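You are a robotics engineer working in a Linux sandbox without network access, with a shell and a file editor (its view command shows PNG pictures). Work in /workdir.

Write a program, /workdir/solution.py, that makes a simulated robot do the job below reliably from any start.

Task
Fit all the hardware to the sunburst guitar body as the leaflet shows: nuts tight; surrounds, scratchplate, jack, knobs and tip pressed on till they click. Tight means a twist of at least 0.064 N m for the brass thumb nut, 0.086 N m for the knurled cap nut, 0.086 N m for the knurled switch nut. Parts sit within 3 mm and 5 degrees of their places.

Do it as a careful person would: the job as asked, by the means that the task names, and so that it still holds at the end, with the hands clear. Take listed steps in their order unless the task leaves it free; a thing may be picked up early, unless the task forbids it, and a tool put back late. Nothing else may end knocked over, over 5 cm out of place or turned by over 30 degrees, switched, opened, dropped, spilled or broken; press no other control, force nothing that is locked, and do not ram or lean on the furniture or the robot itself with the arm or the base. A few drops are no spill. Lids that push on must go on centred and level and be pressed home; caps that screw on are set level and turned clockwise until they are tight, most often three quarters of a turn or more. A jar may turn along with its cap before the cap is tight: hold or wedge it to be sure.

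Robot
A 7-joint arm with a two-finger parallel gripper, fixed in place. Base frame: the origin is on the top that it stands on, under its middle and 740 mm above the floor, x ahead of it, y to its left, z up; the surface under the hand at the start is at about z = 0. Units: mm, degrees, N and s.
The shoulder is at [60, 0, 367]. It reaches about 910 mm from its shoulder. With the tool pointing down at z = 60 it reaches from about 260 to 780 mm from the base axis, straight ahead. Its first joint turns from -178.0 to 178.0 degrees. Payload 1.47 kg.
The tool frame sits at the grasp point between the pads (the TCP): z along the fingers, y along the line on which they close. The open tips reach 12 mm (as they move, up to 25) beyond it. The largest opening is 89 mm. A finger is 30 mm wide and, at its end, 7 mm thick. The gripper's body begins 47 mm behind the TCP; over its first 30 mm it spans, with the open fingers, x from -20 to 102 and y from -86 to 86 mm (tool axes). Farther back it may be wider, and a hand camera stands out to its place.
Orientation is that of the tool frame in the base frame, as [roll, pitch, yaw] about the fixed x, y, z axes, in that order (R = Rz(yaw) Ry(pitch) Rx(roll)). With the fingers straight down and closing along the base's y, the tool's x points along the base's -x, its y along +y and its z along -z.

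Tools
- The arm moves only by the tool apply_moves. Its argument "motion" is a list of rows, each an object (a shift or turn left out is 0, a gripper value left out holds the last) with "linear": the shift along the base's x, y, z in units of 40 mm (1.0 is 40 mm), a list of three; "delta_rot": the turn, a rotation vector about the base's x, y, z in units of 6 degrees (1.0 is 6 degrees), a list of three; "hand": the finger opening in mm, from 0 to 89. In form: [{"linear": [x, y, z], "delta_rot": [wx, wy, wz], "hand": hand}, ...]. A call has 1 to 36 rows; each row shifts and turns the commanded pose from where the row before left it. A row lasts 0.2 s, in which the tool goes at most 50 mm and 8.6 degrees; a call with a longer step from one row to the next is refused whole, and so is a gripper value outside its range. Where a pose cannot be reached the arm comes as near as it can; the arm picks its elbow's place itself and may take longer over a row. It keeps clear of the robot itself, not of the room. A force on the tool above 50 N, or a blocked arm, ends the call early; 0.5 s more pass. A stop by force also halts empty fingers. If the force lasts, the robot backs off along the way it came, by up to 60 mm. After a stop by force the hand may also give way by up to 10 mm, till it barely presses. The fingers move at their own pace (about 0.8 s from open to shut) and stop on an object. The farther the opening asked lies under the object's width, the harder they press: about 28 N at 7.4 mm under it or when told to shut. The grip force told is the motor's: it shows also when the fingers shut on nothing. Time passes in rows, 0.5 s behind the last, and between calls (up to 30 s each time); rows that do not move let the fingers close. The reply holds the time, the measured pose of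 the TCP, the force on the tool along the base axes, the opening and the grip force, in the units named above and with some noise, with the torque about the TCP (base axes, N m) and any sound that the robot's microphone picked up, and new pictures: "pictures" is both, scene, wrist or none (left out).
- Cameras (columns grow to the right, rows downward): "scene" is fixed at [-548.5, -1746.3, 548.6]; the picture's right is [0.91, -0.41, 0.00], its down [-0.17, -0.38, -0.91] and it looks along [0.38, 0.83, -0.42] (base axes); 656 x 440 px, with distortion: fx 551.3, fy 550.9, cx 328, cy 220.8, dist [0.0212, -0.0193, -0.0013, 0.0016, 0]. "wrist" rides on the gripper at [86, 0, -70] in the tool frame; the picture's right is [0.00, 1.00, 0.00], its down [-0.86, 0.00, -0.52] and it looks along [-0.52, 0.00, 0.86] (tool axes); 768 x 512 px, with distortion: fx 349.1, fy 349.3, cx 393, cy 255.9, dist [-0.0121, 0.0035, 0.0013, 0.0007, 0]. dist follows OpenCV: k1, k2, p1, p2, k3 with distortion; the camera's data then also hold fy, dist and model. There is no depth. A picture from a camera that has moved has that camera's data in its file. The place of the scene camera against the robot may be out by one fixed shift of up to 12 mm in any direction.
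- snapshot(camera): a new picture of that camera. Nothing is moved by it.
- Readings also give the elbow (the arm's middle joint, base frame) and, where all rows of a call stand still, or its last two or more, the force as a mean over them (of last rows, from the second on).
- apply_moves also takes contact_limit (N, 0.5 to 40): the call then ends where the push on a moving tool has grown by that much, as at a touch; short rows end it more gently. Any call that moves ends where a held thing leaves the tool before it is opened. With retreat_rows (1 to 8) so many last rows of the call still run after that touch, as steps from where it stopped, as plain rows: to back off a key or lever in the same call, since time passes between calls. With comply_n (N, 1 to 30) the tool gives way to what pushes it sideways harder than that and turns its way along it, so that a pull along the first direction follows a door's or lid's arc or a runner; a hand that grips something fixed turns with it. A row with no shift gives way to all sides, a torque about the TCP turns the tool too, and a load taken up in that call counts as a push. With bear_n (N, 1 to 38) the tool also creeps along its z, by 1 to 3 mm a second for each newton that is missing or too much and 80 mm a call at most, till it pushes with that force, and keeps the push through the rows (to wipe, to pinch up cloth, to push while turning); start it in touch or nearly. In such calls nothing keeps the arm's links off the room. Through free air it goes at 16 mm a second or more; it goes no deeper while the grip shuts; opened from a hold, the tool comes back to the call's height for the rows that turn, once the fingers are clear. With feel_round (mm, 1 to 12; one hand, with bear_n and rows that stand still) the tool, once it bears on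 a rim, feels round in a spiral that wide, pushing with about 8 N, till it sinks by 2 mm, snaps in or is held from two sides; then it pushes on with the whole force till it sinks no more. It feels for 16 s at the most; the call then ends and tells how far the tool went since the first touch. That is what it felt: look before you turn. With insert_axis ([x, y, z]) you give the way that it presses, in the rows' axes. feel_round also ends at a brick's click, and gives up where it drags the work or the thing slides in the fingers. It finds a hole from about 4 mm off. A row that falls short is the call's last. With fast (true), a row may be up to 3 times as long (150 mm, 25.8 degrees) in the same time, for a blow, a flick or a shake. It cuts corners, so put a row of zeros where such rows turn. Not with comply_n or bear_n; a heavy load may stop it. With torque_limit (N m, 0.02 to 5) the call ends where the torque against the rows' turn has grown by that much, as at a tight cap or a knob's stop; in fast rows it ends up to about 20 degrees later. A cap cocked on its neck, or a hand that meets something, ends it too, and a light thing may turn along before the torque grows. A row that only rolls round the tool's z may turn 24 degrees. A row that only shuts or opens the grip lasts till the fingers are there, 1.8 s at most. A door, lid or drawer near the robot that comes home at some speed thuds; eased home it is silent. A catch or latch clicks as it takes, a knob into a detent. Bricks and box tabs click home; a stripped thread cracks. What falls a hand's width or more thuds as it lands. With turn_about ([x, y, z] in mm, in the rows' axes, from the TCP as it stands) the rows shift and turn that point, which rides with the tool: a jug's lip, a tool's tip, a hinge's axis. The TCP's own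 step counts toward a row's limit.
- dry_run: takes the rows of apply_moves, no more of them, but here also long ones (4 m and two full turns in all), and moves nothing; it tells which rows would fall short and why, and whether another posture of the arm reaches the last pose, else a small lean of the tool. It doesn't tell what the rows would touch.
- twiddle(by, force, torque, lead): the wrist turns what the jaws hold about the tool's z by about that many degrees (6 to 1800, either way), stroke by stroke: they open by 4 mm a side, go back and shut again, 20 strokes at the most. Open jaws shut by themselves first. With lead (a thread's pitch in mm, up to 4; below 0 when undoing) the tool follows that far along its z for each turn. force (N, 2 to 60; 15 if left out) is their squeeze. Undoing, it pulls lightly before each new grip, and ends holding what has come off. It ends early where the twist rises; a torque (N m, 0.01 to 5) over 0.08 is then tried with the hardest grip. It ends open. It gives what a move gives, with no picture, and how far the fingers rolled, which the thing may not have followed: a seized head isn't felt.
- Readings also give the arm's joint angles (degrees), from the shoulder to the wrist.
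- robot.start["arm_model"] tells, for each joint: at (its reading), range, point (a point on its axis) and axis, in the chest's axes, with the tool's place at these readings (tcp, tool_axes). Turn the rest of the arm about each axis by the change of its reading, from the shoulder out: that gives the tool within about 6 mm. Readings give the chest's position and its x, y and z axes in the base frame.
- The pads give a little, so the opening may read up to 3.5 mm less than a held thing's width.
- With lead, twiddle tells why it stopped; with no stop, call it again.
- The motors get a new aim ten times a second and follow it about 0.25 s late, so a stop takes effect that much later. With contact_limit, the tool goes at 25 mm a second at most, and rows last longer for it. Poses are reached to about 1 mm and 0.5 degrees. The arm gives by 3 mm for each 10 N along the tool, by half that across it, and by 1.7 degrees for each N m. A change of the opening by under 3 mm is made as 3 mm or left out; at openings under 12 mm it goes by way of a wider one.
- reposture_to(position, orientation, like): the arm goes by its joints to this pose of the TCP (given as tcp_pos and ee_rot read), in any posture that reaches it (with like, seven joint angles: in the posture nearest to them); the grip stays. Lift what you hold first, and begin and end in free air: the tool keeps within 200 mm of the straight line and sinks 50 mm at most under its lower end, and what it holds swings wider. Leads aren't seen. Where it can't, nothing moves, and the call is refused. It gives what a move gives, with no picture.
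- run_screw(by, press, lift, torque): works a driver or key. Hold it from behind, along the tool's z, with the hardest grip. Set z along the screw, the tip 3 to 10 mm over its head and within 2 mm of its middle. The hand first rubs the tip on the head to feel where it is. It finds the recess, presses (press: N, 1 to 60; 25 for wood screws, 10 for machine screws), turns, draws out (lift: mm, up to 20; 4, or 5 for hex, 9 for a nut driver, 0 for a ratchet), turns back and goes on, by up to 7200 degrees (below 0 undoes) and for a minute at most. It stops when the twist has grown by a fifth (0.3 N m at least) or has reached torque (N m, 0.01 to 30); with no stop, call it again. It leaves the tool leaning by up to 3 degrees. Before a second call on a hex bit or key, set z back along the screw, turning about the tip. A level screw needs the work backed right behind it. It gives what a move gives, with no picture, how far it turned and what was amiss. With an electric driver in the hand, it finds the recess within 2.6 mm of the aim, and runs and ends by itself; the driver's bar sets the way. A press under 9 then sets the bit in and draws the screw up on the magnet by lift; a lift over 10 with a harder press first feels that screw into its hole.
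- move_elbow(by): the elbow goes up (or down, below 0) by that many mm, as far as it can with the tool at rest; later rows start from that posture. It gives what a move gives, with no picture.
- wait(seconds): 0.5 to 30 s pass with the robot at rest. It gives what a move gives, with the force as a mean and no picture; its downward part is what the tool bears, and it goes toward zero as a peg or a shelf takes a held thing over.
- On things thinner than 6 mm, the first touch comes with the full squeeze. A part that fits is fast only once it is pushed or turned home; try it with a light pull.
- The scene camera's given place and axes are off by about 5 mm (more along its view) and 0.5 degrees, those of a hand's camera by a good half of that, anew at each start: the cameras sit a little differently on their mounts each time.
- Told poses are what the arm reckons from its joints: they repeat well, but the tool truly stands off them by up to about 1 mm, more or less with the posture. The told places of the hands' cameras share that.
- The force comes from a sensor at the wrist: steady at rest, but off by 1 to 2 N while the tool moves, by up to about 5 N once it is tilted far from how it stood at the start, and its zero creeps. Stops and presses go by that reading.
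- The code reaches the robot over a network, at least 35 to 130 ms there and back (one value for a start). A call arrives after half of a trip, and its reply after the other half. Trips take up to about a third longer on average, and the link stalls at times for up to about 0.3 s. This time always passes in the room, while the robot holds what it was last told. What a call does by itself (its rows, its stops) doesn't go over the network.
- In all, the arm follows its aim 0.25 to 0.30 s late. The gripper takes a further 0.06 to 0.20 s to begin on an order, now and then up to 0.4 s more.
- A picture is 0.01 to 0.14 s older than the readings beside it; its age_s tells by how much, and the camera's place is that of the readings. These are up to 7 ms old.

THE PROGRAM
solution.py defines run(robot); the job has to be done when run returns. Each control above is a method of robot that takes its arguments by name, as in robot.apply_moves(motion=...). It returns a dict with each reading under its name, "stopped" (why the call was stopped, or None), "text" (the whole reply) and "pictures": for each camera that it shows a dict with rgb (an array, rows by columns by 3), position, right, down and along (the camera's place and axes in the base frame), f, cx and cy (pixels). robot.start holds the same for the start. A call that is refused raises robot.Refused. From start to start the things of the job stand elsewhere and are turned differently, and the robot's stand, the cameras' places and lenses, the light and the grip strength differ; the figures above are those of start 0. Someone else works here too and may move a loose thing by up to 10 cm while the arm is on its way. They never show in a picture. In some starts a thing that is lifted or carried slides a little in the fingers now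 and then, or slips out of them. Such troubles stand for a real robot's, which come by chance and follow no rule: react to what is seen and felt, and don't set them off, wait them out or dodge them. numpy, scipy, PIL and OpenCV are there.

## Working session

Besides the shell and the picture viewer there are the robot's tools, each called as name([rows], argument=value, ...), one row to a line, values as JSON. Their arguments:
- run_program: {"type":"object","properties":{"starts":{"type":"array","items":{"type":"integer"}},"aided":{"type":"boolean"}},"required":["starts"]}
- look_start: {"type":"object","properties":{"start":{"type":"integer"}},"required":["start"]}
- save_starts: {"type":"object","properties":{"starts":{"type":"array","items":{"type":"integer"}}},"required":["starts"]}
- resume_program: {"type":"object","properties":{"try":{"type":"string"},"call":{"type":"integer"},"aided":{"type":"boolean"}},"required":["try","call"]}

Start 0 reads:
time: 0.0
tcp_pos: [228.5, -295.3, 341.9]
ee_rot: [-180.0, 0.0, 179.9]
wrist_force: [0.0, 0.0, 0.0]
moment: [0.0, 0.0, 0.0]
width: 88.8
grasp_force: 0.0
joint angles: [-67.1, -26.2, 6.0, 139.4, 2.9, 66.7, 117.2]
elbow: [32.8, 78.2, 653.0]
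chest position: [0.0, -0.1, 366.9]
chest axes: [[1.0, -0.0004, 0.0], [0.0004, 1.0, 0.0], [0.0, 0.0, 1.0]]
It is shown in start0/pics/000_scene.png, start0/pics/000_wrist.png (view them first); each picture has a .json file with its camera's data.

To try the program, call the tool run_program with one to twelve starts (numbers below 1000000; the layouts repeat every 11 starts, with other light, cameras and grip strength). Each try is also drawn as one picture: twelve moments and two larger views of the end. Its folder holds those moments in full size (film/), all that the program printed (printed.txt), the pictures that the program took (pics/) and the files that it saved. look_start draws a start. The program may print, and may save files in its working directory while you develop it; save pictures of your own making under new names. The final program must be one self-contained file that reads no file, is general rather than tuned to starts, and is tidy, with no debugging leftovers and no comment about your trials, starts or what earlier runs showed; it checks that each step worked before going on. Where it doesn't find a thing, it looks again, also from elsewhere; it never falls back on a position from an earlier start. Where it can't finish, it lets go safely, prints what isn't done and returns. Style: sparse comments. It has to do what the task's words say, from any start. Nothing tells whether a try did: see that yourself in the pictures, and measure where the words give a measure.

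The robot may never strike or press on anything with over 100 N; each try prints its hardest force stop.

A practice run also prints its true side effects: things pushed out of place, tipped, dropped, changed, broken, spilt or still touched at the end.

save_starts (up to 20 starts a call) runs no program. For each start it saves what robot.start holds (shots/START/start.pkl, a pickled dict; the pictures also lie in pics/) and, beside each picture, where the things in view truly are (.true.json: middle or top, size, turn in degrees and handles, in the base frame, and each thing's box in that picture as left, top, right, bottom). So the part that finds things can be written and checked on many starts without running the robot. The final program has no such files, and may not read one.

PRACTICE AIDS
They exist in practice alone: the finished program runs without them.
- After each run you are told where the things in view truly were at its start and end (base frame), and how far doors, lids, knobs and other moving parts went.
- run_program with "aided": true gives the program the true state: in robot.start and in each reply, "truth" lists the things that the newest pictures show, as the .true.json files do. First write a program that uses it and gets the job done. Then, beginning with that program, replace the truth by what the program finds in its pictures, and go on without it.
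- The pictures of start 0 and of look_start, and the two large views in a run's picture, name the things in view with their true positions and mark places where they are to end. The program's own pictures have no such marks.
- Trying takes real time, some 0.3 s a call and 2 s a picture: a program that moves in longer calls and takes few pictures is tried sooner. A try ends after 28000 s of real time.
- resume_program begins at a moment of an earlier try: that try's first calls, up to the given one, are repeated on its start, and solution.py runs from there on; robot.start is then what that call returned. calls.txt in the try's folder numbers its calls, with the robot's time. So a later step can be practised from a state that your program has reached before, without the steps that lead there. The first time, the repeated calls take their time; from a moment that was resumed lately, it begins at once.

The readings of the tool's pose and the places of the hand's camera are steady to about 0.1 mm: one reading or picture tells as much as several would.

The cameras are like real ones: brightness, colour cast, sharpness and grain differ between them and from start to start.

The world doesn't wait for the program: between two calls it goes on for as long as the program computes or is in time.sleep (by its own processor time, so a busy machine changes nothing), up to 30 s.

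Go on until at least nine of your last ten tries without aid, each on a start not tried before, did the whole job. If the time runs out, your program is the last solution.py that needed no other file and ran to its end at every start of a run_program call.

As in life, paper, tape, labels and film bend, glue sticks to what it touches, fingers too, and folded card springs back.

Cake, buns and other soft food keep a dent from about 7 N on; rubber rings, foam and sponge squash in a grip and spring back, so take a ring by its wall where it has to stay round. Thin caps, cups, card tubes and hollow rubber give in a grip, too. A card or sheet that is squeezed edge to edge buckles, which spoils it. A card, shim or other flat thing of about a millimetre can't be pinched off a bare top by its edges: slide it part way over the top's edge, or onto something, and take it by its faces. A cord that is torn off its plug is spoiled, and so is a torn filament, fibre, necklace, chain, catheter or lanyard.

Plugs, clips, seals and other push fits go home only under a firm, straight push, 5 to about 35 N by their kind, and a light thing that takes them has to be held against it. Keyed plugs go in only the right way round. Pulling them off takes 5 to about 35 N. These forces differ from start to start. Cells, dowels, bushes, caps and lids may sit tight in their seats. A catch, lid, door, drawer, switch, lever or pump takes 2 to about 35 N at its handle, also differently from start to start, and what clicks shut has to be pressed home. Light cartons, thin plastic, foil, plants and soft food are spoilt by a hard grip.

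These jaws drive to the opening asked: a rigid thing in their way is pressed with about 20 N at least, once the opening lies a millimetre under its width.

```bash
cd /workdir; ls -laR . | head -50; cat start0/pics/*.json; nproc; free -g; python3 -c "import cv2, scipy, numpy; print(cv2.__version__, scipy.__version__, numpy.__version__)"; python3 --version
```

```text
.:
total 16
drwxr-xr-x  4 agent agent 4096 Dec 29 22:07 .
drwxr-xr-x 22 root  root  4096 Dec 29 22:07 ..
drwxr-xr-x  2 agent agent 4096 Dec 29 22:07 pics
drwxr-xr-x  3 agent agent 4096 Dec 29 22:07 start0

./pics:
total 8
drwxr-xr-x 2 agent agent 4096 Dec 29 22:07 .
drwxr-xr-x 4 agent agent 4096 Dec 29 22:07 ..

./start0:
total 12
drwxr-xr-x 3 agent agent 4096 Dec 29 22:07 .
drwxr-xr-x 4 agent agent 4096 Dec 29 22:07 ..
drwxr-xr-x 2 agent agent 4096 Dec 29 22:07 pics

./start0/pics:
total 1072
drwxr-xr-x 2 agent agent   4096 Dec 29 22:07 .
drwxr-xr-x 3 agent agent   4096 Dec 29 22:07 ..
-rw-r--r-- 1 agent agent    277 Jan  1  1970 000_scene.json
-rw-r--r-- 1 agent agent 530454 Jan  1  1970 000_scene.png
-rw-r--r-- 1 agent agent    270 Jan  1  1970 000_wrist.json
-rw-r--r-- 1 agent agent 545861 Jan  1  1970 000_wrist.png
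{"position": [-548.5, -1746.3, 548.6], "right": [0.9107, -0.4131, 0.0], "down": [-0.1717, -0.3786, -0.9095], "along": [0.3757, 0.8283, -0.4158], "f": 551.3, "cx": 328.0, "cy": 220.8, "fy": 550.9, "dist": [0.0212, -0.0193, -0.0013, 0.0016, 0], "model": "radial", "age_s": 0.096}{"position": [143.0, -294.6, 411.5], "right": [0.0015, 1.0, -0.0], "down": [0.8559, -0.0012, 0.5171], "along": [0.5171, -0.0009, -0.8559], "f": 349.1, "cx": 393.0, "cy": 255.9, "fy": 349.3, "dist": [-0.0121, 0.0035, 0.0013, 0.0007, 0], "model": "radial", "age_s": 0.089}2
               total        used        free      shared  buff/cache   available
Mem:               3           0           3           0           0           3
Swap:              0           0           0
4.12.0 1.16.1 2.3.5
Python 3.13.15
```

View /workdir/start0/pics/000_scene.png

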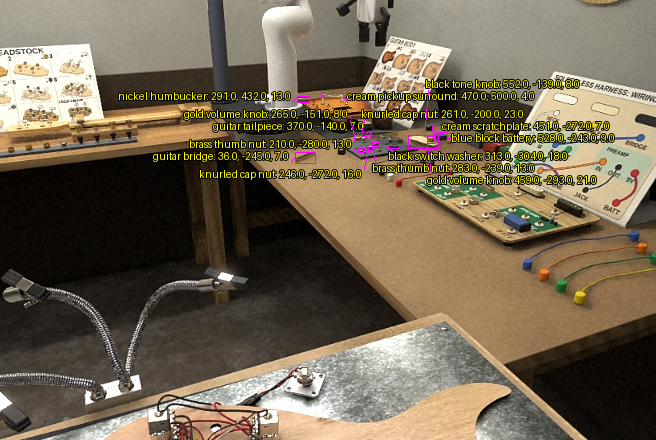

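View /workdir/start0/pics/000_wrist.png

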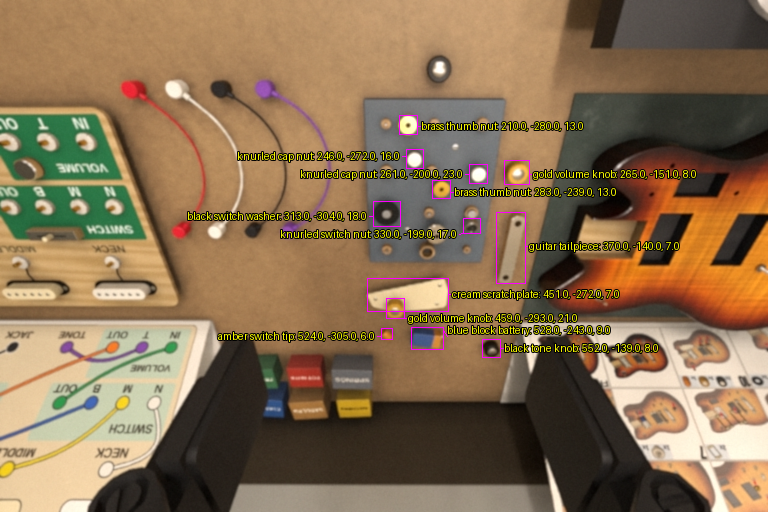

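save_starts(starts=[0,1,2,3,4,5,6,7,8,9,10])

```text
shots/0: start.pkl, pics/000_scene.true.json, pics/000_wrist.true.json
shots/1: start.pkl, pics/000_scene.true.json, pics/000_wrist.true.json
shots/2: start.pkl, pics/000_scene.true.json, pics/000_wrist.true.json
shots/3: start.pkl, pics/000_scene.true.json, pics/000_wrist.true.json
shots/4: start.pkl, pics/000_scene.true.json, pics/000_wrist.true.json
shots/5: start.pkl, pics/000_scene.true.json, pics/000_wrist.true.json
shots/6: start.pkl, pics/000_scene.true.json, pics/000_wrist.true.json
shots/7: start.pkl, pics/000_scene.true.json, pics/000_wrist.true.json
shots/8: start.pkl, pics/000_scene.true.json, pics/000_wrist.true.json
shots/9: start.pkl, pics/000_scene.true.json, pics/000_wrist.true.json
shots/10: start.pkl, pics/000_scene.true.json, pics/000_wrist.true.json
```

look_start(start=1)

```text
time: 0.0
tcp_pos: [451.2, 102.4, 341.1]
ee_rot: [180.0, -0.1, 179.9]
wrist_force: [0.0, 0.0, 0.0]
moment: [0.0, 0.0, 0.0]
width: 88.8
grasp_force: 0.0
joint angles: [93.9, -38.9, -64.9, 125.8, -35.8, 76.3, -135.2]
elbow: [118.9, -163.0, 609.0]
chest position: [0.0, -0.1, 367.0]
chest axes: [[1.0, -0.0004, 0.0], [0.0004, 1.0, 0.0], [0.0, 0.0, 1.0]]
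pictures: runs/002_start1/pics/000_scene.png, runs/002_start1/pics/000_wrist.png
```

```bash
cd /workdir; ls shots/0 shots/0/pics; cat shots/0/pics/000_scene.true.json; echo; cat shots/0/pics/000_wrist.true.json; python3 -c "
import pickle
d=pickle.load(open('shots/0/start.pkl','rb'))
for k,v in d.items():
    if k!='pictures': print(k,':',v)
for c,p in d['pictures'].items(): print(c,{k:(v if k!='rgb' else v.shape) for k,v in p.items()})
"
```

```text
shots/0:
pics
start.pkl

shots/0/pics:
000_scene.json
000_scene.png
000_scene.true.json
000_wrist.json
000_wrist.png
000_wrist.true.json
{"time_s": 0.0, "things": [{"name": "guitar bridge", "centre": [36.0, -245.0, 7.0], "size": [13.0, 90.0, 13.0], "yaw": 120.0, "tilt": 0, "foot_top_z": [0.0, 13.0], "box": [295, 152, 315, 163]}, {"name": "guitar tailpiece", "centre": [370.0, -140.0, 7.0], "size": [18.0, 102.0, 13.0], "yaw": -91.0, "tilt": 0, "foot_top_z": [0.0, 13.0], "box": [370, 131, 397, 139]}, {"name": "nickel humbucker", "centre": [291.0, 432.0, 13.0], "size": [38.0, 70.0, 26.0], "yaw": 80.0, "tilt": 0, "foot_top_z": [0.0, 26.0], "box": [297, 96, 309, 102]}, {"name": "blue block battery", "centre": [528.0, -243.0, 9.0], "size": [48.0, 26.0, 17.0], "yaw": 82.0, "tilt": 0, "foot_top_z": [0.0, 17.0], "box": [434, 132, 447, 141]}, {"name": "black switch washer", "centre": [313.0, -304.0, 18.0], "size": [32.0, 30.0, 2.0], "yaw": -90.0, "tilt": 0, "foot_top_z": [17.0, 20.0], "box": [388, 145, 399, 148]}, {"name": "brass thumb nut", "centre": [283.0, -239.0, 13.0], "size": [20.0, 19.0, 6.0], "yaw": -81.0, "tilt": 0, "foot_top_z": [10.0, 16.0], "box": [372, 142, 379, 146]}, {"name": "knurled cap nut", "centre": [261.0, -200.0, 23.0], "size": [18.0, 18.0, 12.0], "yaw": -90.0, "tilt": 0, "foot_top_z": [17.0, 29.0], "box": [361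, 136, 367, 141]}, {"name": "brass thumb nut", "centre": [210.0, -280.0, 13.0], "size": [20.0, 19.0, 6.0], "yaw": -93.0, "tilt": 0, "foot_top_z": [10.0, 16.0], "box": [358, 148, 364, 152]}, {"name": "knurled cap nut", "centre": [246.0, -272.0, 16.0], "size": [18.0, 18.0, 12.0], "yaw": -85.0, "tilt": 0, "foot_top_z": [10.0, 22.0], "box": [368, 145, 373, 150]}, {"name": "cream pickup surround", "centre": [470.0, 500.0, 4.0], "size": [46.0, 90.0, 8.0], "yaw": 28.0, "tilt": 0, "foot_top_z": [0.0, 8.0], "box": [322, 93, 343, 97]}, {"name": "cream scratchplate", "centre": [451.0, -272.0, 7.0], "size": [114.0, 50.0, 13.0], "yaw": 104.0, "tilt": 0, "foot_top_z": [0.0, 13.0], "box": [408, 135, 438, 148]}, {"name": "knurled switch nut", "centre": [330.0, -199.0, 17.0], "size": [20.0, 19.0, 8.0], "yaw": -86.0, "tilt": 23, "foot_top_z": [10.0, 25.0]}, {"name": "amber switch tip", "centre": [524.0, -305.0, 6.0], "size": [12.0, 12.0, 17.0], "yaw": -138.0, "tilt": 90, "foot_top_z": [0.0, 12.0]}, {"name": "gold volume knob", "centre": [459.0, -293.0, 21.0], "size": [25.0, 25.0, 16.0], "yaw": 173.0, "tilt": 0, "foot_top_z": [13.0, 29.0], "box": [427, 136, 435, 143]}, {"name": "gold volume knob", "centre": [265.0, -151.0, 8.0], "size": [25.0, 25.0, 16.0], "yaw": 129.0, "tilt": 0, "foot_top_z": [0.0, 16.0], "box": [354, 135, 361, 141]}, {"name": "black tone knob", "centre": [552.0, -139.0, 8.0], "size": [25.0, 25.0, 16.0], "yaw": -115.0, "tilt": 0, "foot_top_z": [0.0, 16.0], "box": [425, 125, 432, 131]}]}
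{"time_s": 0.0, "things": [{"name": "guitar bridge", "centre": [36.0, -245.0, 7.0], "size": [13.0, 90.0, 13.0], "yaw": 120.0, "tilt": 0, "foot_top_z": [0.0, 13.0]}, {"name": "guitar tailpiece", "centre": [370.0, -140.0, 7.0], "size": [18.0, 102.0, 13.0], "yaw": -91.0, "tilt": 0, "foot_top_z": [0.0, 13.0], "box": [496, 212, 525, 283]}, {"name": "nickel humbucker", "centre": [291.0, 432.0, 13.0], "size": [38.0, 70.0, 26.0], "yaw": 80.0, "tilt": 0, "foot_top_z": [0.0, 26.0]}, {"name": "blue block battery", "centre": [528.0, -243.0, 9.0], "size": [48.0, 26.0, 17.0], "yaw": 82.0, "tilt": 0, "foot_top_z": [0.0, 17.0], "box": [411, 327, 443, 349]}, {"name": "black switch washer", "centre": [313.0, -304.0, 18.0], "size": [32.0, 30.0, 2.0], "yaw": -90.0, "tilt": 0, "foot_top_z": [17.0, 20.0], "box": [373, 201, 400, 226]}, {"name": "brass thumb nut", "centre": [283.0, -239.0, 13.0], "size": [20.0, 19.0, 6.0], "yaw": -81.0, "tilt": 0, "foot_top_z": [10.0, 16.0], "box": [432, 180, 450, 198]}, {"name": "knurled cap nut", "centre": [261.0, -200.0, 23.0], "size": [18.0, 18.0, 12.0], "yaw": -90.0, "tilt": 0, "foot_top_z": [17.0, 29.0], "box": [469, 164, 487, 183]}, {"name": "brass thumb nut", "centre": [210.0, -280.0, 13.0], "size": [20.0, 19.0, 6.0], "yaw": -93.0, "tilt": 0, "foot_top_z": [10.0, 16.0], "box": [399, 115, 417, 134]}, {"name": "knurled cap nut", "centre": [246.0, -272.0, 16.0], "size": [18.0, 18.0, 12.0], "yaw": -85.0, "tilt": 0, "foot_top_z": [10.0, 22.0], "box": [406, 149, 423, 168]}, {"name": "cream pickup surround", "centre": [470.0, 500.0, 4.0], "size": [46.0, 90.0, 8.0], "yaw": 28.0, "tilt": 0, "foot_top_z": [0.0, 8.0]}, {"name": "cream scratchplate", "centre": [451.0, -272.0, 7.0], "size": [114.0, 50.0, 13.0], "yaw": 104.0, "tilt": 0, "foot_top_z": [0.0, 13.0], "box":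 [367, 278, 448, 311]}, {"name": "knurled switch nut", "centre": [330.0, -199.0, 17.0], "size": [20.0, 19.0, 8.0], "yaw": -86.0, "tilt": 23, "foot_top_z": [10.0, 25.0], "box": [463, 218, 480, 233]}, {"name": "amber switch tip", "centre": [524.0, -305.0, 6.0], "size": [12.0, 12.0, 17.0], "yaw": -138.0, "tilt": 90, "foot_top_z": [0.0, 12.0], "box": [381, 328, 392, 339]}, {"name": "gold volume knob", "centre": [459.0, -293.0, 21.0], "size": [25.0, 25.0, 16.0], "yaw": 173.0, "tilt": 0, "foot_top_z": [13.0, 29.0], "box": [386, 298, 404, 318]}, {"name": "gold volume knob", "centre": [265.0, -151.0, 8.0], "size": [25.0, 25.0, 16.0], "yaw": 129.0, "tilt": 0, "foot_top_z": [0.0, 16.0], "box": [504, 160, 529, 184]}, {"name": "black tone knob", "centre": [552.0, -139.0, 8.0], "size": [25.0, 25.0, 16.0], "yaw": -115.0, "tilt": 0, "foot_top_z": [0.0, 16.0], "box": [482, 339, 500, 357]}]}stopped : None
text : time: 0.0
tcp_pos: [228.5, -295.3, 341.9]
ee_rot: [-180.0, 0.0, 179.9]
wrist_force: [0.0, 0.0, 0.0]
moment: [0.0, 0.0, 0.0]
width: 88.8
grasp_force: 0.0
joint angles: [-67.1, -26.2, 6.0, 139.4, 2.9, 66.7, 117.2]
elbow: [32.8, 78.2, 653.0]
chest position: [0.0, -0.1, 366.9]
chest axes: [[1.0, -0.0004, 0.0], [0.0004, 1.0, 0.0], [0.0, 0.0, 1.0]]
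time : 0.0
tcp_pos : [228.5, -295.3, 341.9]
ee_rot : [-180.0, 0.0, 179.9]
wrist_force : [0.0, 0.0, 0.0]
moment : [0.0, 0.0, 0.0]
width : 88.8
grasp_force : 0.0
joint angles : [-67.1, -26.2, 6.0, 139.4, 2.9, 66.7, 117.2]
elbow : [32.8, 78.2, 653.0]
chest position : [0.0, -0.1, 366.9]
chest axes : [[1.0, -0.0004, 0.0], [0.0004, 1.0, 0.0], [0.0, 0.0, 1.0]]
arm_model : {'at': [-67.07, -26.15, 5.98, 139.37, 2.86, 66.67, 117.21], 'range': [[-175.0, 175.0], [-116.0, 118.0], [-175.0, 175.0], [-3.0, 181.0], [-175.0, 175.0], [-95.0, 178.0], [-175.0, 175.0]], 'point': [[60.0, 0.0, 0.0], [60.0, 0.0, 0.0], [9.7, 118.9, 263.0], [33.0, 77.9, 286.1], [194.0, -227.4, 221.6], [194.0, -227.4, 221.6], [228.7, -295.0, 124.6]], 'axis': [[0.0, 0.0, 1.0], [0.921, 0.3896, 0.0], [-0.1717, 0.4059, 0.8976], [0.8795, 0.4736, -0.0459], [0.4193, -0.817, -0.3958], [0.8897, 0.4566, -0.0001], [0.0, -0.0002, -1.0]], 'slides': [False, False, False, False, False, False, False], 'tcp': [228.7, -295.1, -25.2], 'tool_axes': [[-1.0, 0.0007, 0.0], [0.0007, 1.0, -0.0002], [0.0, -0.0002, -1.0]]}
scene {'position': array([ -548.5, -1746.3,   548.6]), 'right': array([ 0.9107, -0.4131,  0.    ]), 'down': array([-0.1717, -0.3786, -0.9095]), 'along': array([ 0.3757,  0.8283, -0.4158]), 'f': 551.3, 'cx': 328.0, 'cy': 220.8, 'fy': 550.9, 'dist': array([ 0.0212, -0.0193, -0.0013,  0.0016,  0.    ]), 'model': 'radial', 'age_s': 0.096, 'rgb': (440, 656, 3)}
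wrist {'position': array([ 143. , -294.6,  411.5]), 'right': array([ 0.0015,  1.    , -0.    ]), 'down': array([ 0.8559, -0.0012,  0.5171]), 'along': array([ 0.5171, -0.0009, -0.8559]), 'f': 349.1, 'cx': 393.0, 'cy': 255.9, 'fy': 349.3, 'dist': array([-0.0121,  0.0035,  0.0013,  0.0007,  0.    ]), 'model': 'radial', 'age_s': 0.089, 'rgb': (512, 768, 3)}
```

View /workdir/runs/002_start1/pics/000_wrist.png

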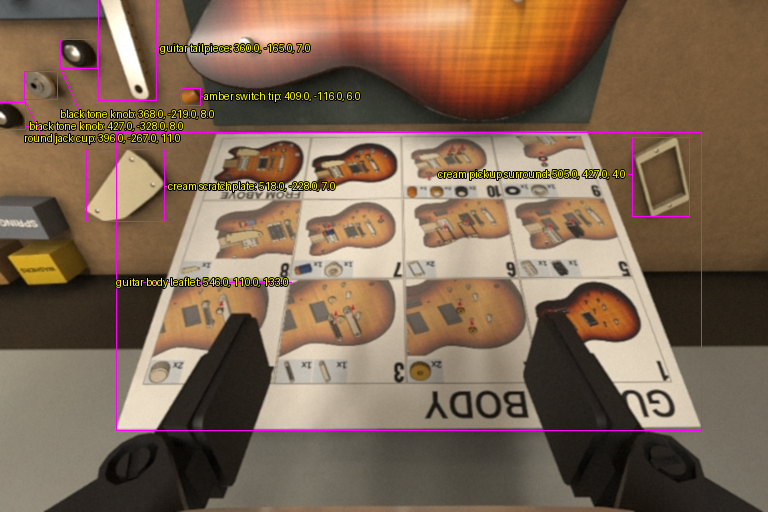

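View /workdir/runs/002_start1/pics/000_scene.png

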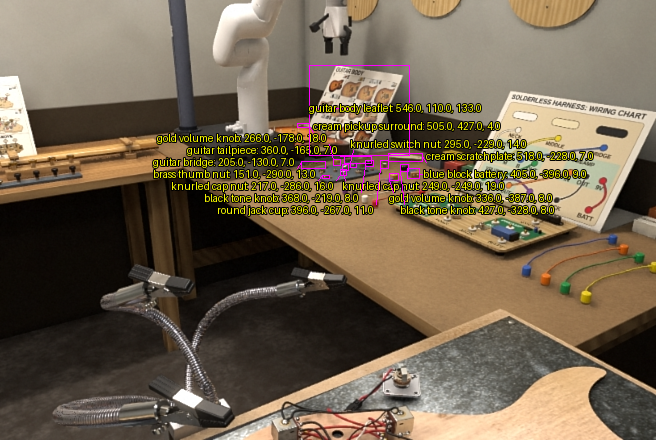

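```bash
cd /workdir; python3 -c "
import pickle, json, numpy as np, cv2
ims=[]
for s in range(11):
    d=pickle.load(open(f'shots/{s}/start.pkl','rb'))
    print(s,d['tcp_pos'],d['ee_rot'],d['joint angles'])
    im=d['pictures']['wrist']['rgb'][:,:,::-1].copy()
    cv2.putText(im,str(s),(10,40),0,1.4,(0,255,0),3)
    ims.append(cv2.resize(im,(640,427),interpolation=cv2.INTER_AREA))
    t=json.load(open(f'shots/{s}/pics/000_wrist.true.json'))
    for x in t['things']: print('    ',x['name'],x['centre'],x['size'],x['yaw'],x['tilt'],x['foot_top_z'],{k:v for k,v in x.items() if k not in ('name','centre','size','yaw','tilt','foot_top_z','box')})
ims.append(ims[0]*0)
cv2.imwrite('pics/all_wrist.jpg',np.vstack([np.hstack(ims[i*3:i*3+3]) for i in range(4)]))
"
```

```text
0 [228.5, -295.3, 341.9] [-180.0, 0.0, 179.9] [-67.1, -26.2, 6.0, 139.4, 2.9, 66.7, 117.2]
     guitar bridge [36.0, -245.0, 7.0] [13.0, 90.0, 13.0] 120.0 0 [0.0, 13.0] {}
     guitar tailpiece [370.0, -140.0, 7.0] [18.0, 102.0, 13.0] -91.0 0 [0.0, 13.0] {}
     nickel humbucker [291.0, 432.0, 13.0] [38.0, 70.0, 26.0] 80.0 0 [0.0, 26.0] {}
     blue block battery [528.0, -243.0, 9.0] [48.0, 26.0, 17.0] 82.0 0 [0.0, 17.0] {}
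     black switch washer [313.0, -304.0, 18.0] [32.0, 30.0, 2.0] -90.0 0 [17.0, 20.0] {}
     brass thumb nut [283.0, -239.0, 13.0] [20.0, 19.0, 6.0] -81.0 0 [10.0, 16.0] {}
     knurled cap nut [261.0, -200.0, 23.0] [18.0, 18.0, 12.0] -90.0 0 [17.0, 29.0] {}
     brass thumb nut [210.0, -280.0, 13.0] [20.0, 19.0, 6.0] -93.0 0 [10.0, 16.0] {}
     knurled cap nut [246.0, -272.0, 16.0] [18.0, 18.0, 12.0] -85.0 0 [10.0, 22.0] {}
     cream pickup surround [470.0, 500.0, 4.0] [46.0, 90.0, 8.0] 28.0 0 [0.0, 8.0] {}
     cream scratchplate [451.0, -272.0, 7.0] [114.0, 50.0, 13.0] 104.0 0 [0.0, 13.0] {}
     knurled switch nut [330.0, -199.0, 17.0] [20.0, 19.0, 8.0] -86.0 23 [10.0, 25.0] {}
     amber switch tip [524.0, -305.0, 6.0] [12.0, 12.0, 17.0] -138.0 90 [0.0, 12.0] {}
     gold volume knob [459.0, -293.0, 21.0] [25.0, 25.0, 16.0] 173.0 0 [13.0, 29.0] {}
     gold volume knob [265.0, -151.0, 8.0] [25.0, 25.0, 16.0] 129.0 0 [0.0, 16.0] {}
     black tone knob [552.0, -139.0, 8.0] [25.0, 25.0, 16.0] -115.0 0 [0.0, 16.0] {}
1 [451.2, 102.4, 341.1] [180.0, -0.1, 179.9] [93.9, -38.9, -64.9, 125.8, -35.8, 76.3, -135.2]
     guitar bridge [205.0, -130.0, 7.0] [13.0, 90.0, 13.0] -88.0 0 [0.0, 13.0] {}
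     guitar tailpiece [360.0, -165.0, 7.0] [18.0, 102.0, 13.0] 89.0 0 [0.0, 13.0] {}
     blue block battery [405.0, -396.0, 9.0] [48.0, 26.0, 17.0] -112.0 0 [0.0, 17.0] {}
     knurled cap nut [249.0, -249.0, 19.0] [18.0, 18.0, 12.0] -102.0 28 [10.0, 28.0] {}
     brass thumb nut [151.0, -290.0, 13.0] [20.0, 19.0, 6.0] -103.0 0 [10.0, 16.0] {}
     knurled cap nut [217.0, -286.0, 16.0] [18.0, 18.0, 12.0] -114.0 0 [10.0, 22.0] {}
     cream pickup surround [505.0, 427.0, 4.0] [46.0, 90.0, 8.0] -58.0 0 [0.0, 8.0] {}
     cream scratchplate [518.0, -228.0, 7.0] [114.0, 50.0, 13.0] 132.0 0 [0.0, 13.0] {}
     knurled switch nut [295.0, -229.0, 14.0] [20.0, 19.0, 8.0] -79.0 0 [10.0, 18.0] {}
     amber switch tip [409.0, -116.0, 6.0] [12.0, 12.0, 17.0] -67.0 90 [0.0, 12.0] {}
     gold volume knob [336.0, -387.0, 8.0] [25.0, 25.0, 16.0] -106.0 0 [0.0, 16.0] {}
     gold volume knob [266.0, -178.0, 18.0] [25.0, 25.0, 16.0] 87.0 0 [10.0, 26.0] {}
     black tone knob [368.0, -219.0, 8.0] [25.0, 25.0, 16.0] -25.0 0 [0.0, 16.0] {}
     black tone knob [427.0, -328.0, 8.0] [25.0, 25.0, 16.0] -58.0 0 [0.0, 16.0] {}
     round jack cup [396.0, -267.0, 11.0] [26.0, 26.0, 22.0] -20.0 0 [0.0, 22.0] {}
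     guitar body leaflet [546.0, 110.0, 133.0] [420.0, 193.0, 265.0] -90.0 0 [0.0, 265.0] {}
2 [455.9, -76.8, 293.5] [-180.0, 0.0, 180.0] [-99.6, -54.2, 71.5, 129.5, 51.3, 80.1, 128.3]
     guitar bridge [580.0, -50.0, 7.0] [13.0, 90.0, 13.0] -49.0 0 [0.0, 13.0] {}
     guitar tailpiece [367.0, 14.0, 7.0] [18.0, 102.0, 13.0] -90.0 0 [0.0, 13.0] {}
     nickel humbucker [183.0, 563.0, 13.0] [38.0, 70.0, 26.0] -166.0 0 [0.0, 26.0] {}
     black humbucker [274.0, 681.0, 13.0] [38.0, 70.0, 26.0] 120.0 0 [0.0, 26.0] {}
     blue block battery [496.0, 9.0, 9.0] [48.0, 26.0, 17.0] 6.0 0 [0.0, 17.0] {}
     black switch washer [313.0, -154.0, 18.0] [32.0, 30.0, 2.0] -90.0 0 [17.0, 20.0] {}
     knurled cap nut [253.0, -87.0, 16.0] [18.0, 18.0, 12.0] -106.0 0 [10.0, 22.0] {}
     brass thumb nut [199.0, -135.0, 13.0] [20.0, 19.0, 6.0] -87.0 0 [10.0, 16.0] {}
     knurled cap nut [257.0, -127.0, 16.0] [18.0, 18.0, 12.0] -97.0 0 [10.0, 22.0] {}
     cream scratchplate [470.0, -168.0, 7.0] [114.0, 50.0, 13.0] 138.0 0 [0.0, 13.0] {}
     knurled switch nut [300.0, -68.0, 14.0] [20.0, 19.0, 8.0] -94.0 0 [10.0, 18.0] {}
     amber switch tip [144.0, -127.0, 6.0] [12.0, 12.0, 17.0] -165.0 90 [0.0, 12.0] {}
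     gold volume knob [528.0, -62.0, 8.0] [25.0, 25.0, 16.0] 23.0 0 [0.0, 16.0] {}
     gold volume knob [369.0, -241.0, 8.0] [25.0, 25.0, 16.0] 86.0 0 [0.0, 16.0] {}
     black tone knob [489.0, -125.0, 8.0] [25.0, 25.0, 16.0] 26.0 0 [0.0, 16.0] {}
     black tone knob [344.0, -94.0, 18.0] [25.0, 25.0, 16.0] 94.0 0 [10.0, 26.0] {}
3 [448.5, -215.5, 326.3] [-180.0, 0.0, -180.0] [-34.0, -4.7, 4.8, 122.3, 0.4, 62.3, 150.6]
     guitar bridge [230.0, -130.0, 7.0] [13.0, 90.0, 13.0] 68.0 0 [0.0, 13.0] {}
     guitar tailpiece [320.0, 128.0, 7.0] [18.0, 102.0, 13.0] -45.0 0 [0.0, 13.0] {}
     black humbucker [-145.0, 383.0, 13.0] [38.0, 70.0, 26.0] -22.0 0 [0.0, 26.0] {}
     blue block battery [484.0, 258.0, 9.0] [48.0, 26.0, 17.0] 116.0 0 [0.0, 17.0] {}
     black switch washer [401.0, -29.0, 18.0] [32.0, 30.0, 2.0] -45.0 0 [17.0, 20.0] {}
     brass thumb nut [340.0, -89.0, 13.0] [20.0, 19.0, 6.0] -41.0 0 [10.0, 16.0] {}
     knurled cap nut [354.0, -42.0, 16.0] [18.0, 18.0, 12.0] -62.0 0 [10.0, 22.0] {}
     cream pickup surround [-264.0, 354.0, 4.0] [46.0, 90.0, 8.0] 80.0 0 [0.0, 8.0] {}
     cream scratchplate [527.0, 75.0, 7.0] [114.0, 50.0, 13.0] 167.0 0 [0.0, 13.0] {}
     knurled switch nut [327.0, 65.0, 14.0] [20.0, 19.0, 8.0] -45.0 0 [10.0, 18.0] {}
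     amber switch tip [471.0, 196.0, 6.0] [12.0, 12.0, 17.0] 65.0 90 [0.0, 12.0] {}
     gold volume knob [481.0, 143.0, 8.0] [25.0, 25.0, 16.0] -28.0 0 [0.0, 16.0] {}
     gold volume knob [239.0, -38.0, 21.0] [25.0, 25.0, 16.0] 45.0 21 [9.0, 33.0] {}
     black tone knob [427.0, -68.0, 8.0] [25.0, 25.0, 16.0] 138.0 0 [0.0, 16.0] {}
     black tone knob [351.0, 23.0, 18.0] [25.0, 25.0, 16.0] -160.0 0 [10.0, 26.0] {}
     round jack cup [369.0, 103.0, 21.0] [26.0, 26.0, 22.0] 17.0 0 [10.0, 32.0] {}
4 [390.4, 364.3, 354.4] [-180.0, 0.0, -180.0] [41.9, 3.3, 6.1, 108.5, -0.3, 68.2, -131.9]
     guitar bridge [326.0, -164.0, 7.0] [13.0, 90.0, 13.0] -136.0 0 [0.0, 13.0] {}
     guitar tailpiece [318.0, 125.0, 7.0] [18.0, 102.0, 13.0] -42.0 0 [0.0, 13.0] {}
     nickel humbucker [36.0, 680.0, 13.0] [38.0, 70.0, 26.0] -13.0 0 [0.0, 26.0] {}
     blue block battery [474.0, 257.0, 9.0] [48.0, 26.0, 17.0] -136.0 0 [0.0, 17.0] {}
     black switch washer [413.0, -12.0, 15.0] [32.0, 30.0, 2.0] -42.0 15 [10.0, 20.0] {}
     brass thumb nut [307.0, -60.0, 13.0] [20.0, 19.0, 6.0] -22.0 0 [10.0, 16.0] {}
     knurled cap nut [378.0, 16.0, 16.0] [18.0, 18.0, 12.0] -21.0 0 [10.0, 22.0] {}
     knurled cap nut [339.0, -18.0, 16.0] [18.0, 18.0, 12.0] -24.0 0 [10.0, 22.0] {}
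     cream pickup surround [-277.0, 416.0, 4.0] [46.0, 90.0, 8.0] -18.0 0 [0.0, 8.0] {}
     cream scratchplate [505.0, 156.0, 7.0] [114.0, 50.0, 13.0] -155.0 0 [0.0, 13.0] {}
     knurled switch nut [366.0, 65.0, 14.0] [20.0, 19.0, 8.0] -59.0 0 [10.0, 18.0] {}
     amber switch tip [498.0, 141.0, 19.0] [12.0, 12.0, 17.0] 60.0 90 [11.0, 26.0] {}
     gold volume knob [512.0, 270.0, 8.0] [25.0, 25.0, 16.0] -169.0 0 [0.0, 16.0] {}
     gold volume knob [450.0, -32.0, 8.0] [25.0, 25.0, 16.0] -9.0 0 [0.0, 16.0] {}
     black tone knob [476.0, 116.0, 21.0] [25.0, 25.0, 16.0] -101.0 0 [13.0, 29.0] {}
     black tone knob [257.0, 62.0, 8.0] [25.0, 25.0, 16.0] 142.0 0 [0.0, 16.0] {}
5 [344.1, 337.9, 311.7] [180.0, 0.0, -180.0] [43.4, -4.4, 6.4, 124.4, 0.6, 59.9, -130.5]
     guitar bridge [269.0, 80.0, 7.0] [13.0, 90.0, 13.0] 143.0 0 [0.0, 13.0] {}
     guitar tailpiece [550.0, 295.0, 7.0] [18.0, 102.0, 13.0] 4.0 0 [0.0, 13.0] {}
     nickel humbucker [-58.0, 475.0, 13.0] [38.0, 70.0, 26.0] 167.0 0 [0.0, 26.0] {}
     black humbucker [-275.0, 478.0, 13.0] [38.0, 70.0, 26.0] 128.0 0 [0.0, 26.0] {}
     blue block battery [500.0, 242.0, 9.0] [48.0, 26.0, 17.0] 133.0 0 [0.0, 17.0] {}
     black switch washer [458.0, 31.0, 15.0] [32.0, 30.0, 2.0] -43.0 14 [10.0, 20.0] {}
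     brass thumb nut [341.0, 52.0, 13.0] [20.0, 19.0, 6.0] -46.0 0 [10.0, 16.0] {}
     knurled cap nut [348.0, 2.0, 19.0] [18.0, 18.0, 12.0] -67.0 27 [10.0, 28.0] {}
     brass thumb nut [378.0, -61.0, 13.0] [20.0, 19.0, 6.0] -47.0 0 [10.0, 16.0] {}
     knurled cap nut [400.0, -30.0, 23.0] [18.0, 18.0, 12.0] -45.0 0 [17.0, 29.0] {}
     cream pickup surround [-23.0, 673.0, 4.0] [46.0, 90.0, 8.0] -161.0 0 [0.0, 8.0] {}
     cream scratchplate [539.0, 107.0, 7.0] [114.0, 50.0, 13.0] -48.0 0 [0.0, 13.0] {}
     knurled switch nut [417.0, 72.0, 14.0] [20.0, 19.0, 8.0] -40.0 0 [10.0, 18.0] {}
     amber switch tip [493.0, 200.0, 6.0] [12.0, 12.0, 17.0] -72.0 90 [0.0, 12.0] {}
     gold volume knob [305.0, -78.0, 8.0] [25.0, 25.0, 16.0] -18.0 0 [0.0, 16.0] {}
     gold volume knob [367.0, 104.0, 18.0] [25.0, 25.0, 16.0] -63.0 0 [10.0, 26.0] {}
6 [352.6, 323.7, 293.1] [-180.0, 0.0, 180.0] [41.6, -4.1, 6.2, 127.4, 0.5, 56.7, -132.5]
     guitar bridge [241.0, 60.0, 7.0] [13.0, 90.0, 13.0] -51.0 0 [0.0, 13.0] {}
     guitar tailpiece [441.0, 231.0, 7.0] [18.0, 102.0, 13.0] 151.0 0 [0.0, 13.0] {}
     nickel humbucker [-56.0, 652.0, 13.0] [38.0, 70.0, 26.0] -145.0 0 [0.0, 26.0] {}
     black humbucker [87.0, 680.0, 13.0] [38.0, 70.0, 26.0] -90.0 0 [0.0, 26.0] {}
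     blue block battery [498.0, 184.0, 9.0] [48.0, 26.0, 17.0] -51.0 0 [0.0, 17.0] {}
     black switch washer [436.0, 6.0, 18.0] [32.0, 30.0, 2.0] -45.0 0 [17.0, 20.0] {}
     brass thumb nut [300.0, -10.0, 13.0] [20.0, 19.0, 6.0] -24.0 0 [10.0, 16.0] {}
     knurled cap nut [348.0, 1.0, 19.0] [18.0, 18.0, 12.0] -61.0 26 [10.0, 28.0] {}
     brass thumb nut [402.0, 56.0, 17.0] [20.0, 19.0, 6.0] -13.0 26 [10.0, 24.0] {}
     knurled cap nut [383.0, -15.0, 16.0] [18.0, 18.0, 12.0] -43.0 0 [10.0, 22.0] {}
     cream scratchplate [607.0, 93.0, 7.0] [114.0, 50.0, 13.0] 128.0 0 [0.0, 13.0] {}
     knurled switch nut [363.0, 80.0, 21.0] [20.0, 19.0, 8.0] -45.0 0 [17.0, 25.0] {}
     amber switch tip [534.0, 161.0, 6.0] [12.0, 12.0, 17.0] -38.0 90 [-3.0, 14.0] {}
     gold volume knob [335.0, 115.0, 8.0] [25.0, 25.0, 16.0] 147.0 0 [0.0, 16.0] {}
     gold volume knob [399.0, 117.0, 25.0] [25.0, 25.0, 16.0] 40.0 0 [17.0, 33.0] {}
     black tone knob [555.0, 88.0, 8.0] [25.0, 25.0, 16.0] -126.0 0 [0.0, 16.0] {}
7 [457.1, 74.1, 350.8] [180.0, 0.0, 179.9] [93.4, -44.2, -64.7, 124.2, -39.7, 80.9, -135.8]
     guitar bridge [205.0, -82.0, 7.0] [13.0, 90.0, 13.0] -87.0 0 [0.0, 13.0] {}
     guitar tailpiece [618.0, -120.0, 7.0] [18.0, 102.0, 13.0] 53.0 0 [0.0, 13.0] {}
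     blue block battery [405.0, -93.0, 9.0] [48.0, 26.0, 17.0] -104.0 0 [0.0, 17.0] {}
     black switch washer [313.0, -254.0, 18.0] [32.0, 30.0, 2.0] -90.0 0 [17.0, 20.0] {}
     brass thumb nut [209.0, -174.0, 13.0] [20.0, 19.0, 6.0] -121.0 0 [10.0, 16.0] {}
     knurled cap nut [352.0, -160.0, 16.0] [18.0, 18.0, 12.0] -76.0 0 [10.0, 22.0] {}
     knurled cap nut [294.0, -206.0, 16.0] [18.0, 18.0, 12.0] -74.0 0 [10.0, 22.0] {}
     cream pickup surround [336.0, 457.0, 4.0] [46.0, 90.0, 8.0] 25.0 0 [0.0, 8.0] {}
     cream scratchplate [462.0, -241.0, 7.0] [114.0, 50.0, 13.0] -112.0 0 [0.0, 13.0] {}
     knurled switch nut [279.0, -146.0, 14.0] [20.0, 19.0, 8.0] -83.0 0 [10.0, 18.0] {}
     amber switch tip [482.0, -76.0, 6.0] [12.0, 12.0, 17.0] 67.0 90 [0.0, 12.0] {}
     gold volume knob [239.0, -60.0, 12.0] [25.0, 25.0, 16.0] -175.0 90 [-4.0, 29.0] {}
     gold volume knob [354.0, -241.0, 21.0] [25.0, 25.0, 16.0] 133.0 20 [9.0, 34.0] {}
     black tone knob [160.0, -230.0, 8.0] [25.0, 25.0, 16.0] -156.0 0 [0.0, 16.0] {}
     black tone knob [311.0, -99.0, 8.0] [25.0, 25.0, 16.0] 91.0 0 [0.0, 16.0] {}
     round jack cup [458.0, -259.0, 24.0] [26.0, 26.0, 22.0] 54.0 0 [13.0, 35.0] {}
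8 [461.8, -1.5, 285.0] [-180.0, -0.2, -179.8] [76.8, -32.5, -69.7, 132.8, -34.0, 64.2, -153.3]
     guitar bridge [310.0, 128.0, 7.0] [13.0, 90.0, 13.0] 142.0 0 [0.0, 13.0] {}
     guitar tailpiece [375.0, 141.0, 7.0] [18.0, 102.0, 13.0] 137.0 0 [0.0, 13.0] {}
     black humbucker [-74.0, 633.0, 13.0] [38.0, 70.0, 26.0] 114.0 0 [0.0, 26.0] {}
     blue block battery [578.0, 331.0, 9.0] [48.0, 26.0, 17.0] -144.0 0 [0.0, 17.0] {}
     black switch washer [436.0, 6.0, 18.0] [32.0, 30.0, 2.0] -45.0 0 [17.0, 20.0] {}
     brass thumb nut [337.0, -40.0, 16.0] [20.0, 19.0, 6.0] -37.0 22 [9.0, 24.0] {}
     knurled cap nut [363.0, 28.0, 16.0] [18.0, 18.0, 12.0] -39.0 0 [10.0, 22.0] {}
     knurled cap nut [389.0, -20.0, 19.0] [18.0, 18.0, 12.0] -50.0 28 [9.0, 29.0] {}
     cream scratchplate [559.0, 114.0, 7.0] [114.0, 50.0, 13.0] 51.0 0 [0.0, 13.0] {}
     knurled switch nut [363.0, 80.0, 21.0] [20.0, 19.0, 8.0] -45.0 0 [17.0, 25.0] {}
     amber switch tip [409.0, 83.0, 16.0] [12.0, 12.0, 17.0] -65.0 90 [10.0, 22.0] {}
     gold volume knob [563.0, 181.0, 8.0] [25.0, 25.0, 16.0] -73.0 0 [0.0, 16.0] {}
     gold volume knob [462.0, -20.0, 8.0] [25.0, 25.0, 16.0] -156.0 0 [0.0, 16.0] {}
     black tone knob [556.0, 41.0, 8.0] [25.0, 25.0, 16.0] 161.0 0 [0.0, 16.0] {}
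     black tone knob [563.0, 361.0, 8.0] [25.0, 25.0, 16.0] -106.0 0 [0.0, 16.0] {}
     round jack cup [453.0, 229.0, 11.0] [26.0, 26.0, 22.0] 177.0 0 [0.0, 22.0] {}
9 [240.6, 412.9, 344.2] [180.0, 0.0, -179.9] [58.1, -4.2, 8.1, 118.8, 0.6, 65.4, -114.2]
     guitar bridge [543.0, 265.0, 7.0] [13.0, 90.0, 13.0] 151.0 0 [0.0, 13.0] {}
     guitar tailpiece [290.0, 110.0, 7.0] [18.0, 102.0, 13.0] -45.0 0 [0.0, 13.0] {}
     nickel humbucker [1.0, 538.0, 13.0] [38.0, 70.0, 26.0] -72.0 0 [0.0, 26.0] {}
     black humbucker [-208.0, 345.0, 13.0] [38.0, 70.0, 26.0] 74.0 0 [0.0, 26.0] {}
     blue block battery [406.0, 196.0, 9.0] [48.0, 26.0, 17.0] 64.0 0 [0.0, 17.0] {}
     black switch washer [401.0, -29.0, 18.0] [32.0, 30.0, 2.0] -45.0 0 [17.0, 20.0] {}
     brass thumb nut [333.0, -54.0, 13.0] [20.0, 19.0, 6.0] -33.0 0 [10.0, 16.0] {}
     knurled cap nut [306.0, 15.0, 16.0] [18.0, 18.0, 12.0] -35.0 0 [10.0, 22.0] {}
     knurled cap nut [272.0, -23.0, 16.0] [18.0, 18.0, 12.0] -42.0 0 [10.0, 22.0] {}
     cream scratchplate [484.0, 107.0, 7.0] [114.0, 50.0, 13.0] -60.0 0 [0.0, 13.0] {}
     knurled switch nut [382.0, 35.0, 14.0] [20.0, 19.0, 8.0] -32.0 0 [10.0, 18.0] {}
     amber switch tip [520.0, 80.0, 19.0] [12.0, 12.0, 17.0] 90.0 90 [11.0, 26.0] {}
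     gold volume knob [446.0, 128.0, 12.0] [25.0, 25.0, 16.0] -92.0 90 [-3.0, 27.0] {}
     gold volume knob [289.0, 66.0, 8.0] [25.0, 25.0, 16.0] -159.0 180 [0.0, 16.0] {}
     black tone knob [351.0, -2.0, 21.0] [25.0, 25.0, 16.0] -154.0 20 [9.0, 34.0] {}
     black tone knob [592.0, 247.0, 8.0] [25.0, 25.0, 16.0] -98.0 180 [0.0, 16.0] {}
10 [455.9, -77.6, 279.8] [-180.0, -0.1, -180.0] [-66.0, -15.4, 52.6, 134.7, 14.7, 55.7, 157.2]
     guitar bridge [521.0, 278.0, 7.0] [13.0, 90.0, 13.0] 3.0 0 [0.0, 13.0] {}
     guitar tailpiece [258.0, 133.0, 7.0] [18.0, 102.0, 13.0] -39.0 0 [0.0, 13.0] {}
     nickel humbucker [-214.0, 531.0, 13.0] [38.0, 70.0, 26.0] -42.0 0 [0.0, 26.0] {}
     black humbucker [-191.0, 232.0, 13.0] [38.0, 70.0, 26.0] 64.0 0 [0.0, 26.0] {}
     blue block battery [342.0, 198.0, 9.0] [48.0, 26.0, 17.0] 46.0 0 [0.0, 17.0] {}
     black switch washer [366.0, 6.0, 18.0] [32.0, 30.0, 2.0] -45.0 0 [17.0, 20.0] {}
     cream pickup surround [-151.0, 620.0, 4.0] [46.0, 90.0, 8.0] -118.0 0 [0.0, 8.0] {}
     cream scratchplate [429.0, 158.0, 7.0] [114.0, 50.0, 13.0] -48.0 0 [0.0, 13.0] {}
     knurled switch nut [334.0, 97.0, 14.0] [20.0, 19.0, 8.0] -75.0 0 [10.0, 18.0] {}
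     amber switch tip [394.0, 5.0, 19.0] [12.0, 12.0, 17.0] 2.0 0 [10.0, 27.0] {}
     gold volume knob [230.0, 143.0, 12.0] [25.0, 25.0, 16.0] 52.0 87 [-6.0, 30.0] {}
     gold volume knob [486.0, 7.0, 8.0] [25.0, 25.0, 16.0] -135.0 0 [0.0, 16.0] {}
     black tone knob [472.0, 72.0, 8.0] [25.0, 25.0, 16.0] -90.0 0 [0.0, 16.0] {}
     black tone knob [439.0, 238.0, 8.0] [25.0, 25.0, 16.0] -1.0 0 [0.0, 16.0] {}
     round jack cup [508.0, 103.0, 11.0] [26.0, 26.0, 22.0] -119.0 0 [0.0, 22.0] {}
     purple plug [469.0, -63.0, 10.0] [22.0, 16.0, 20.0] 162.0 0 [0.0, 20.0] {}
```

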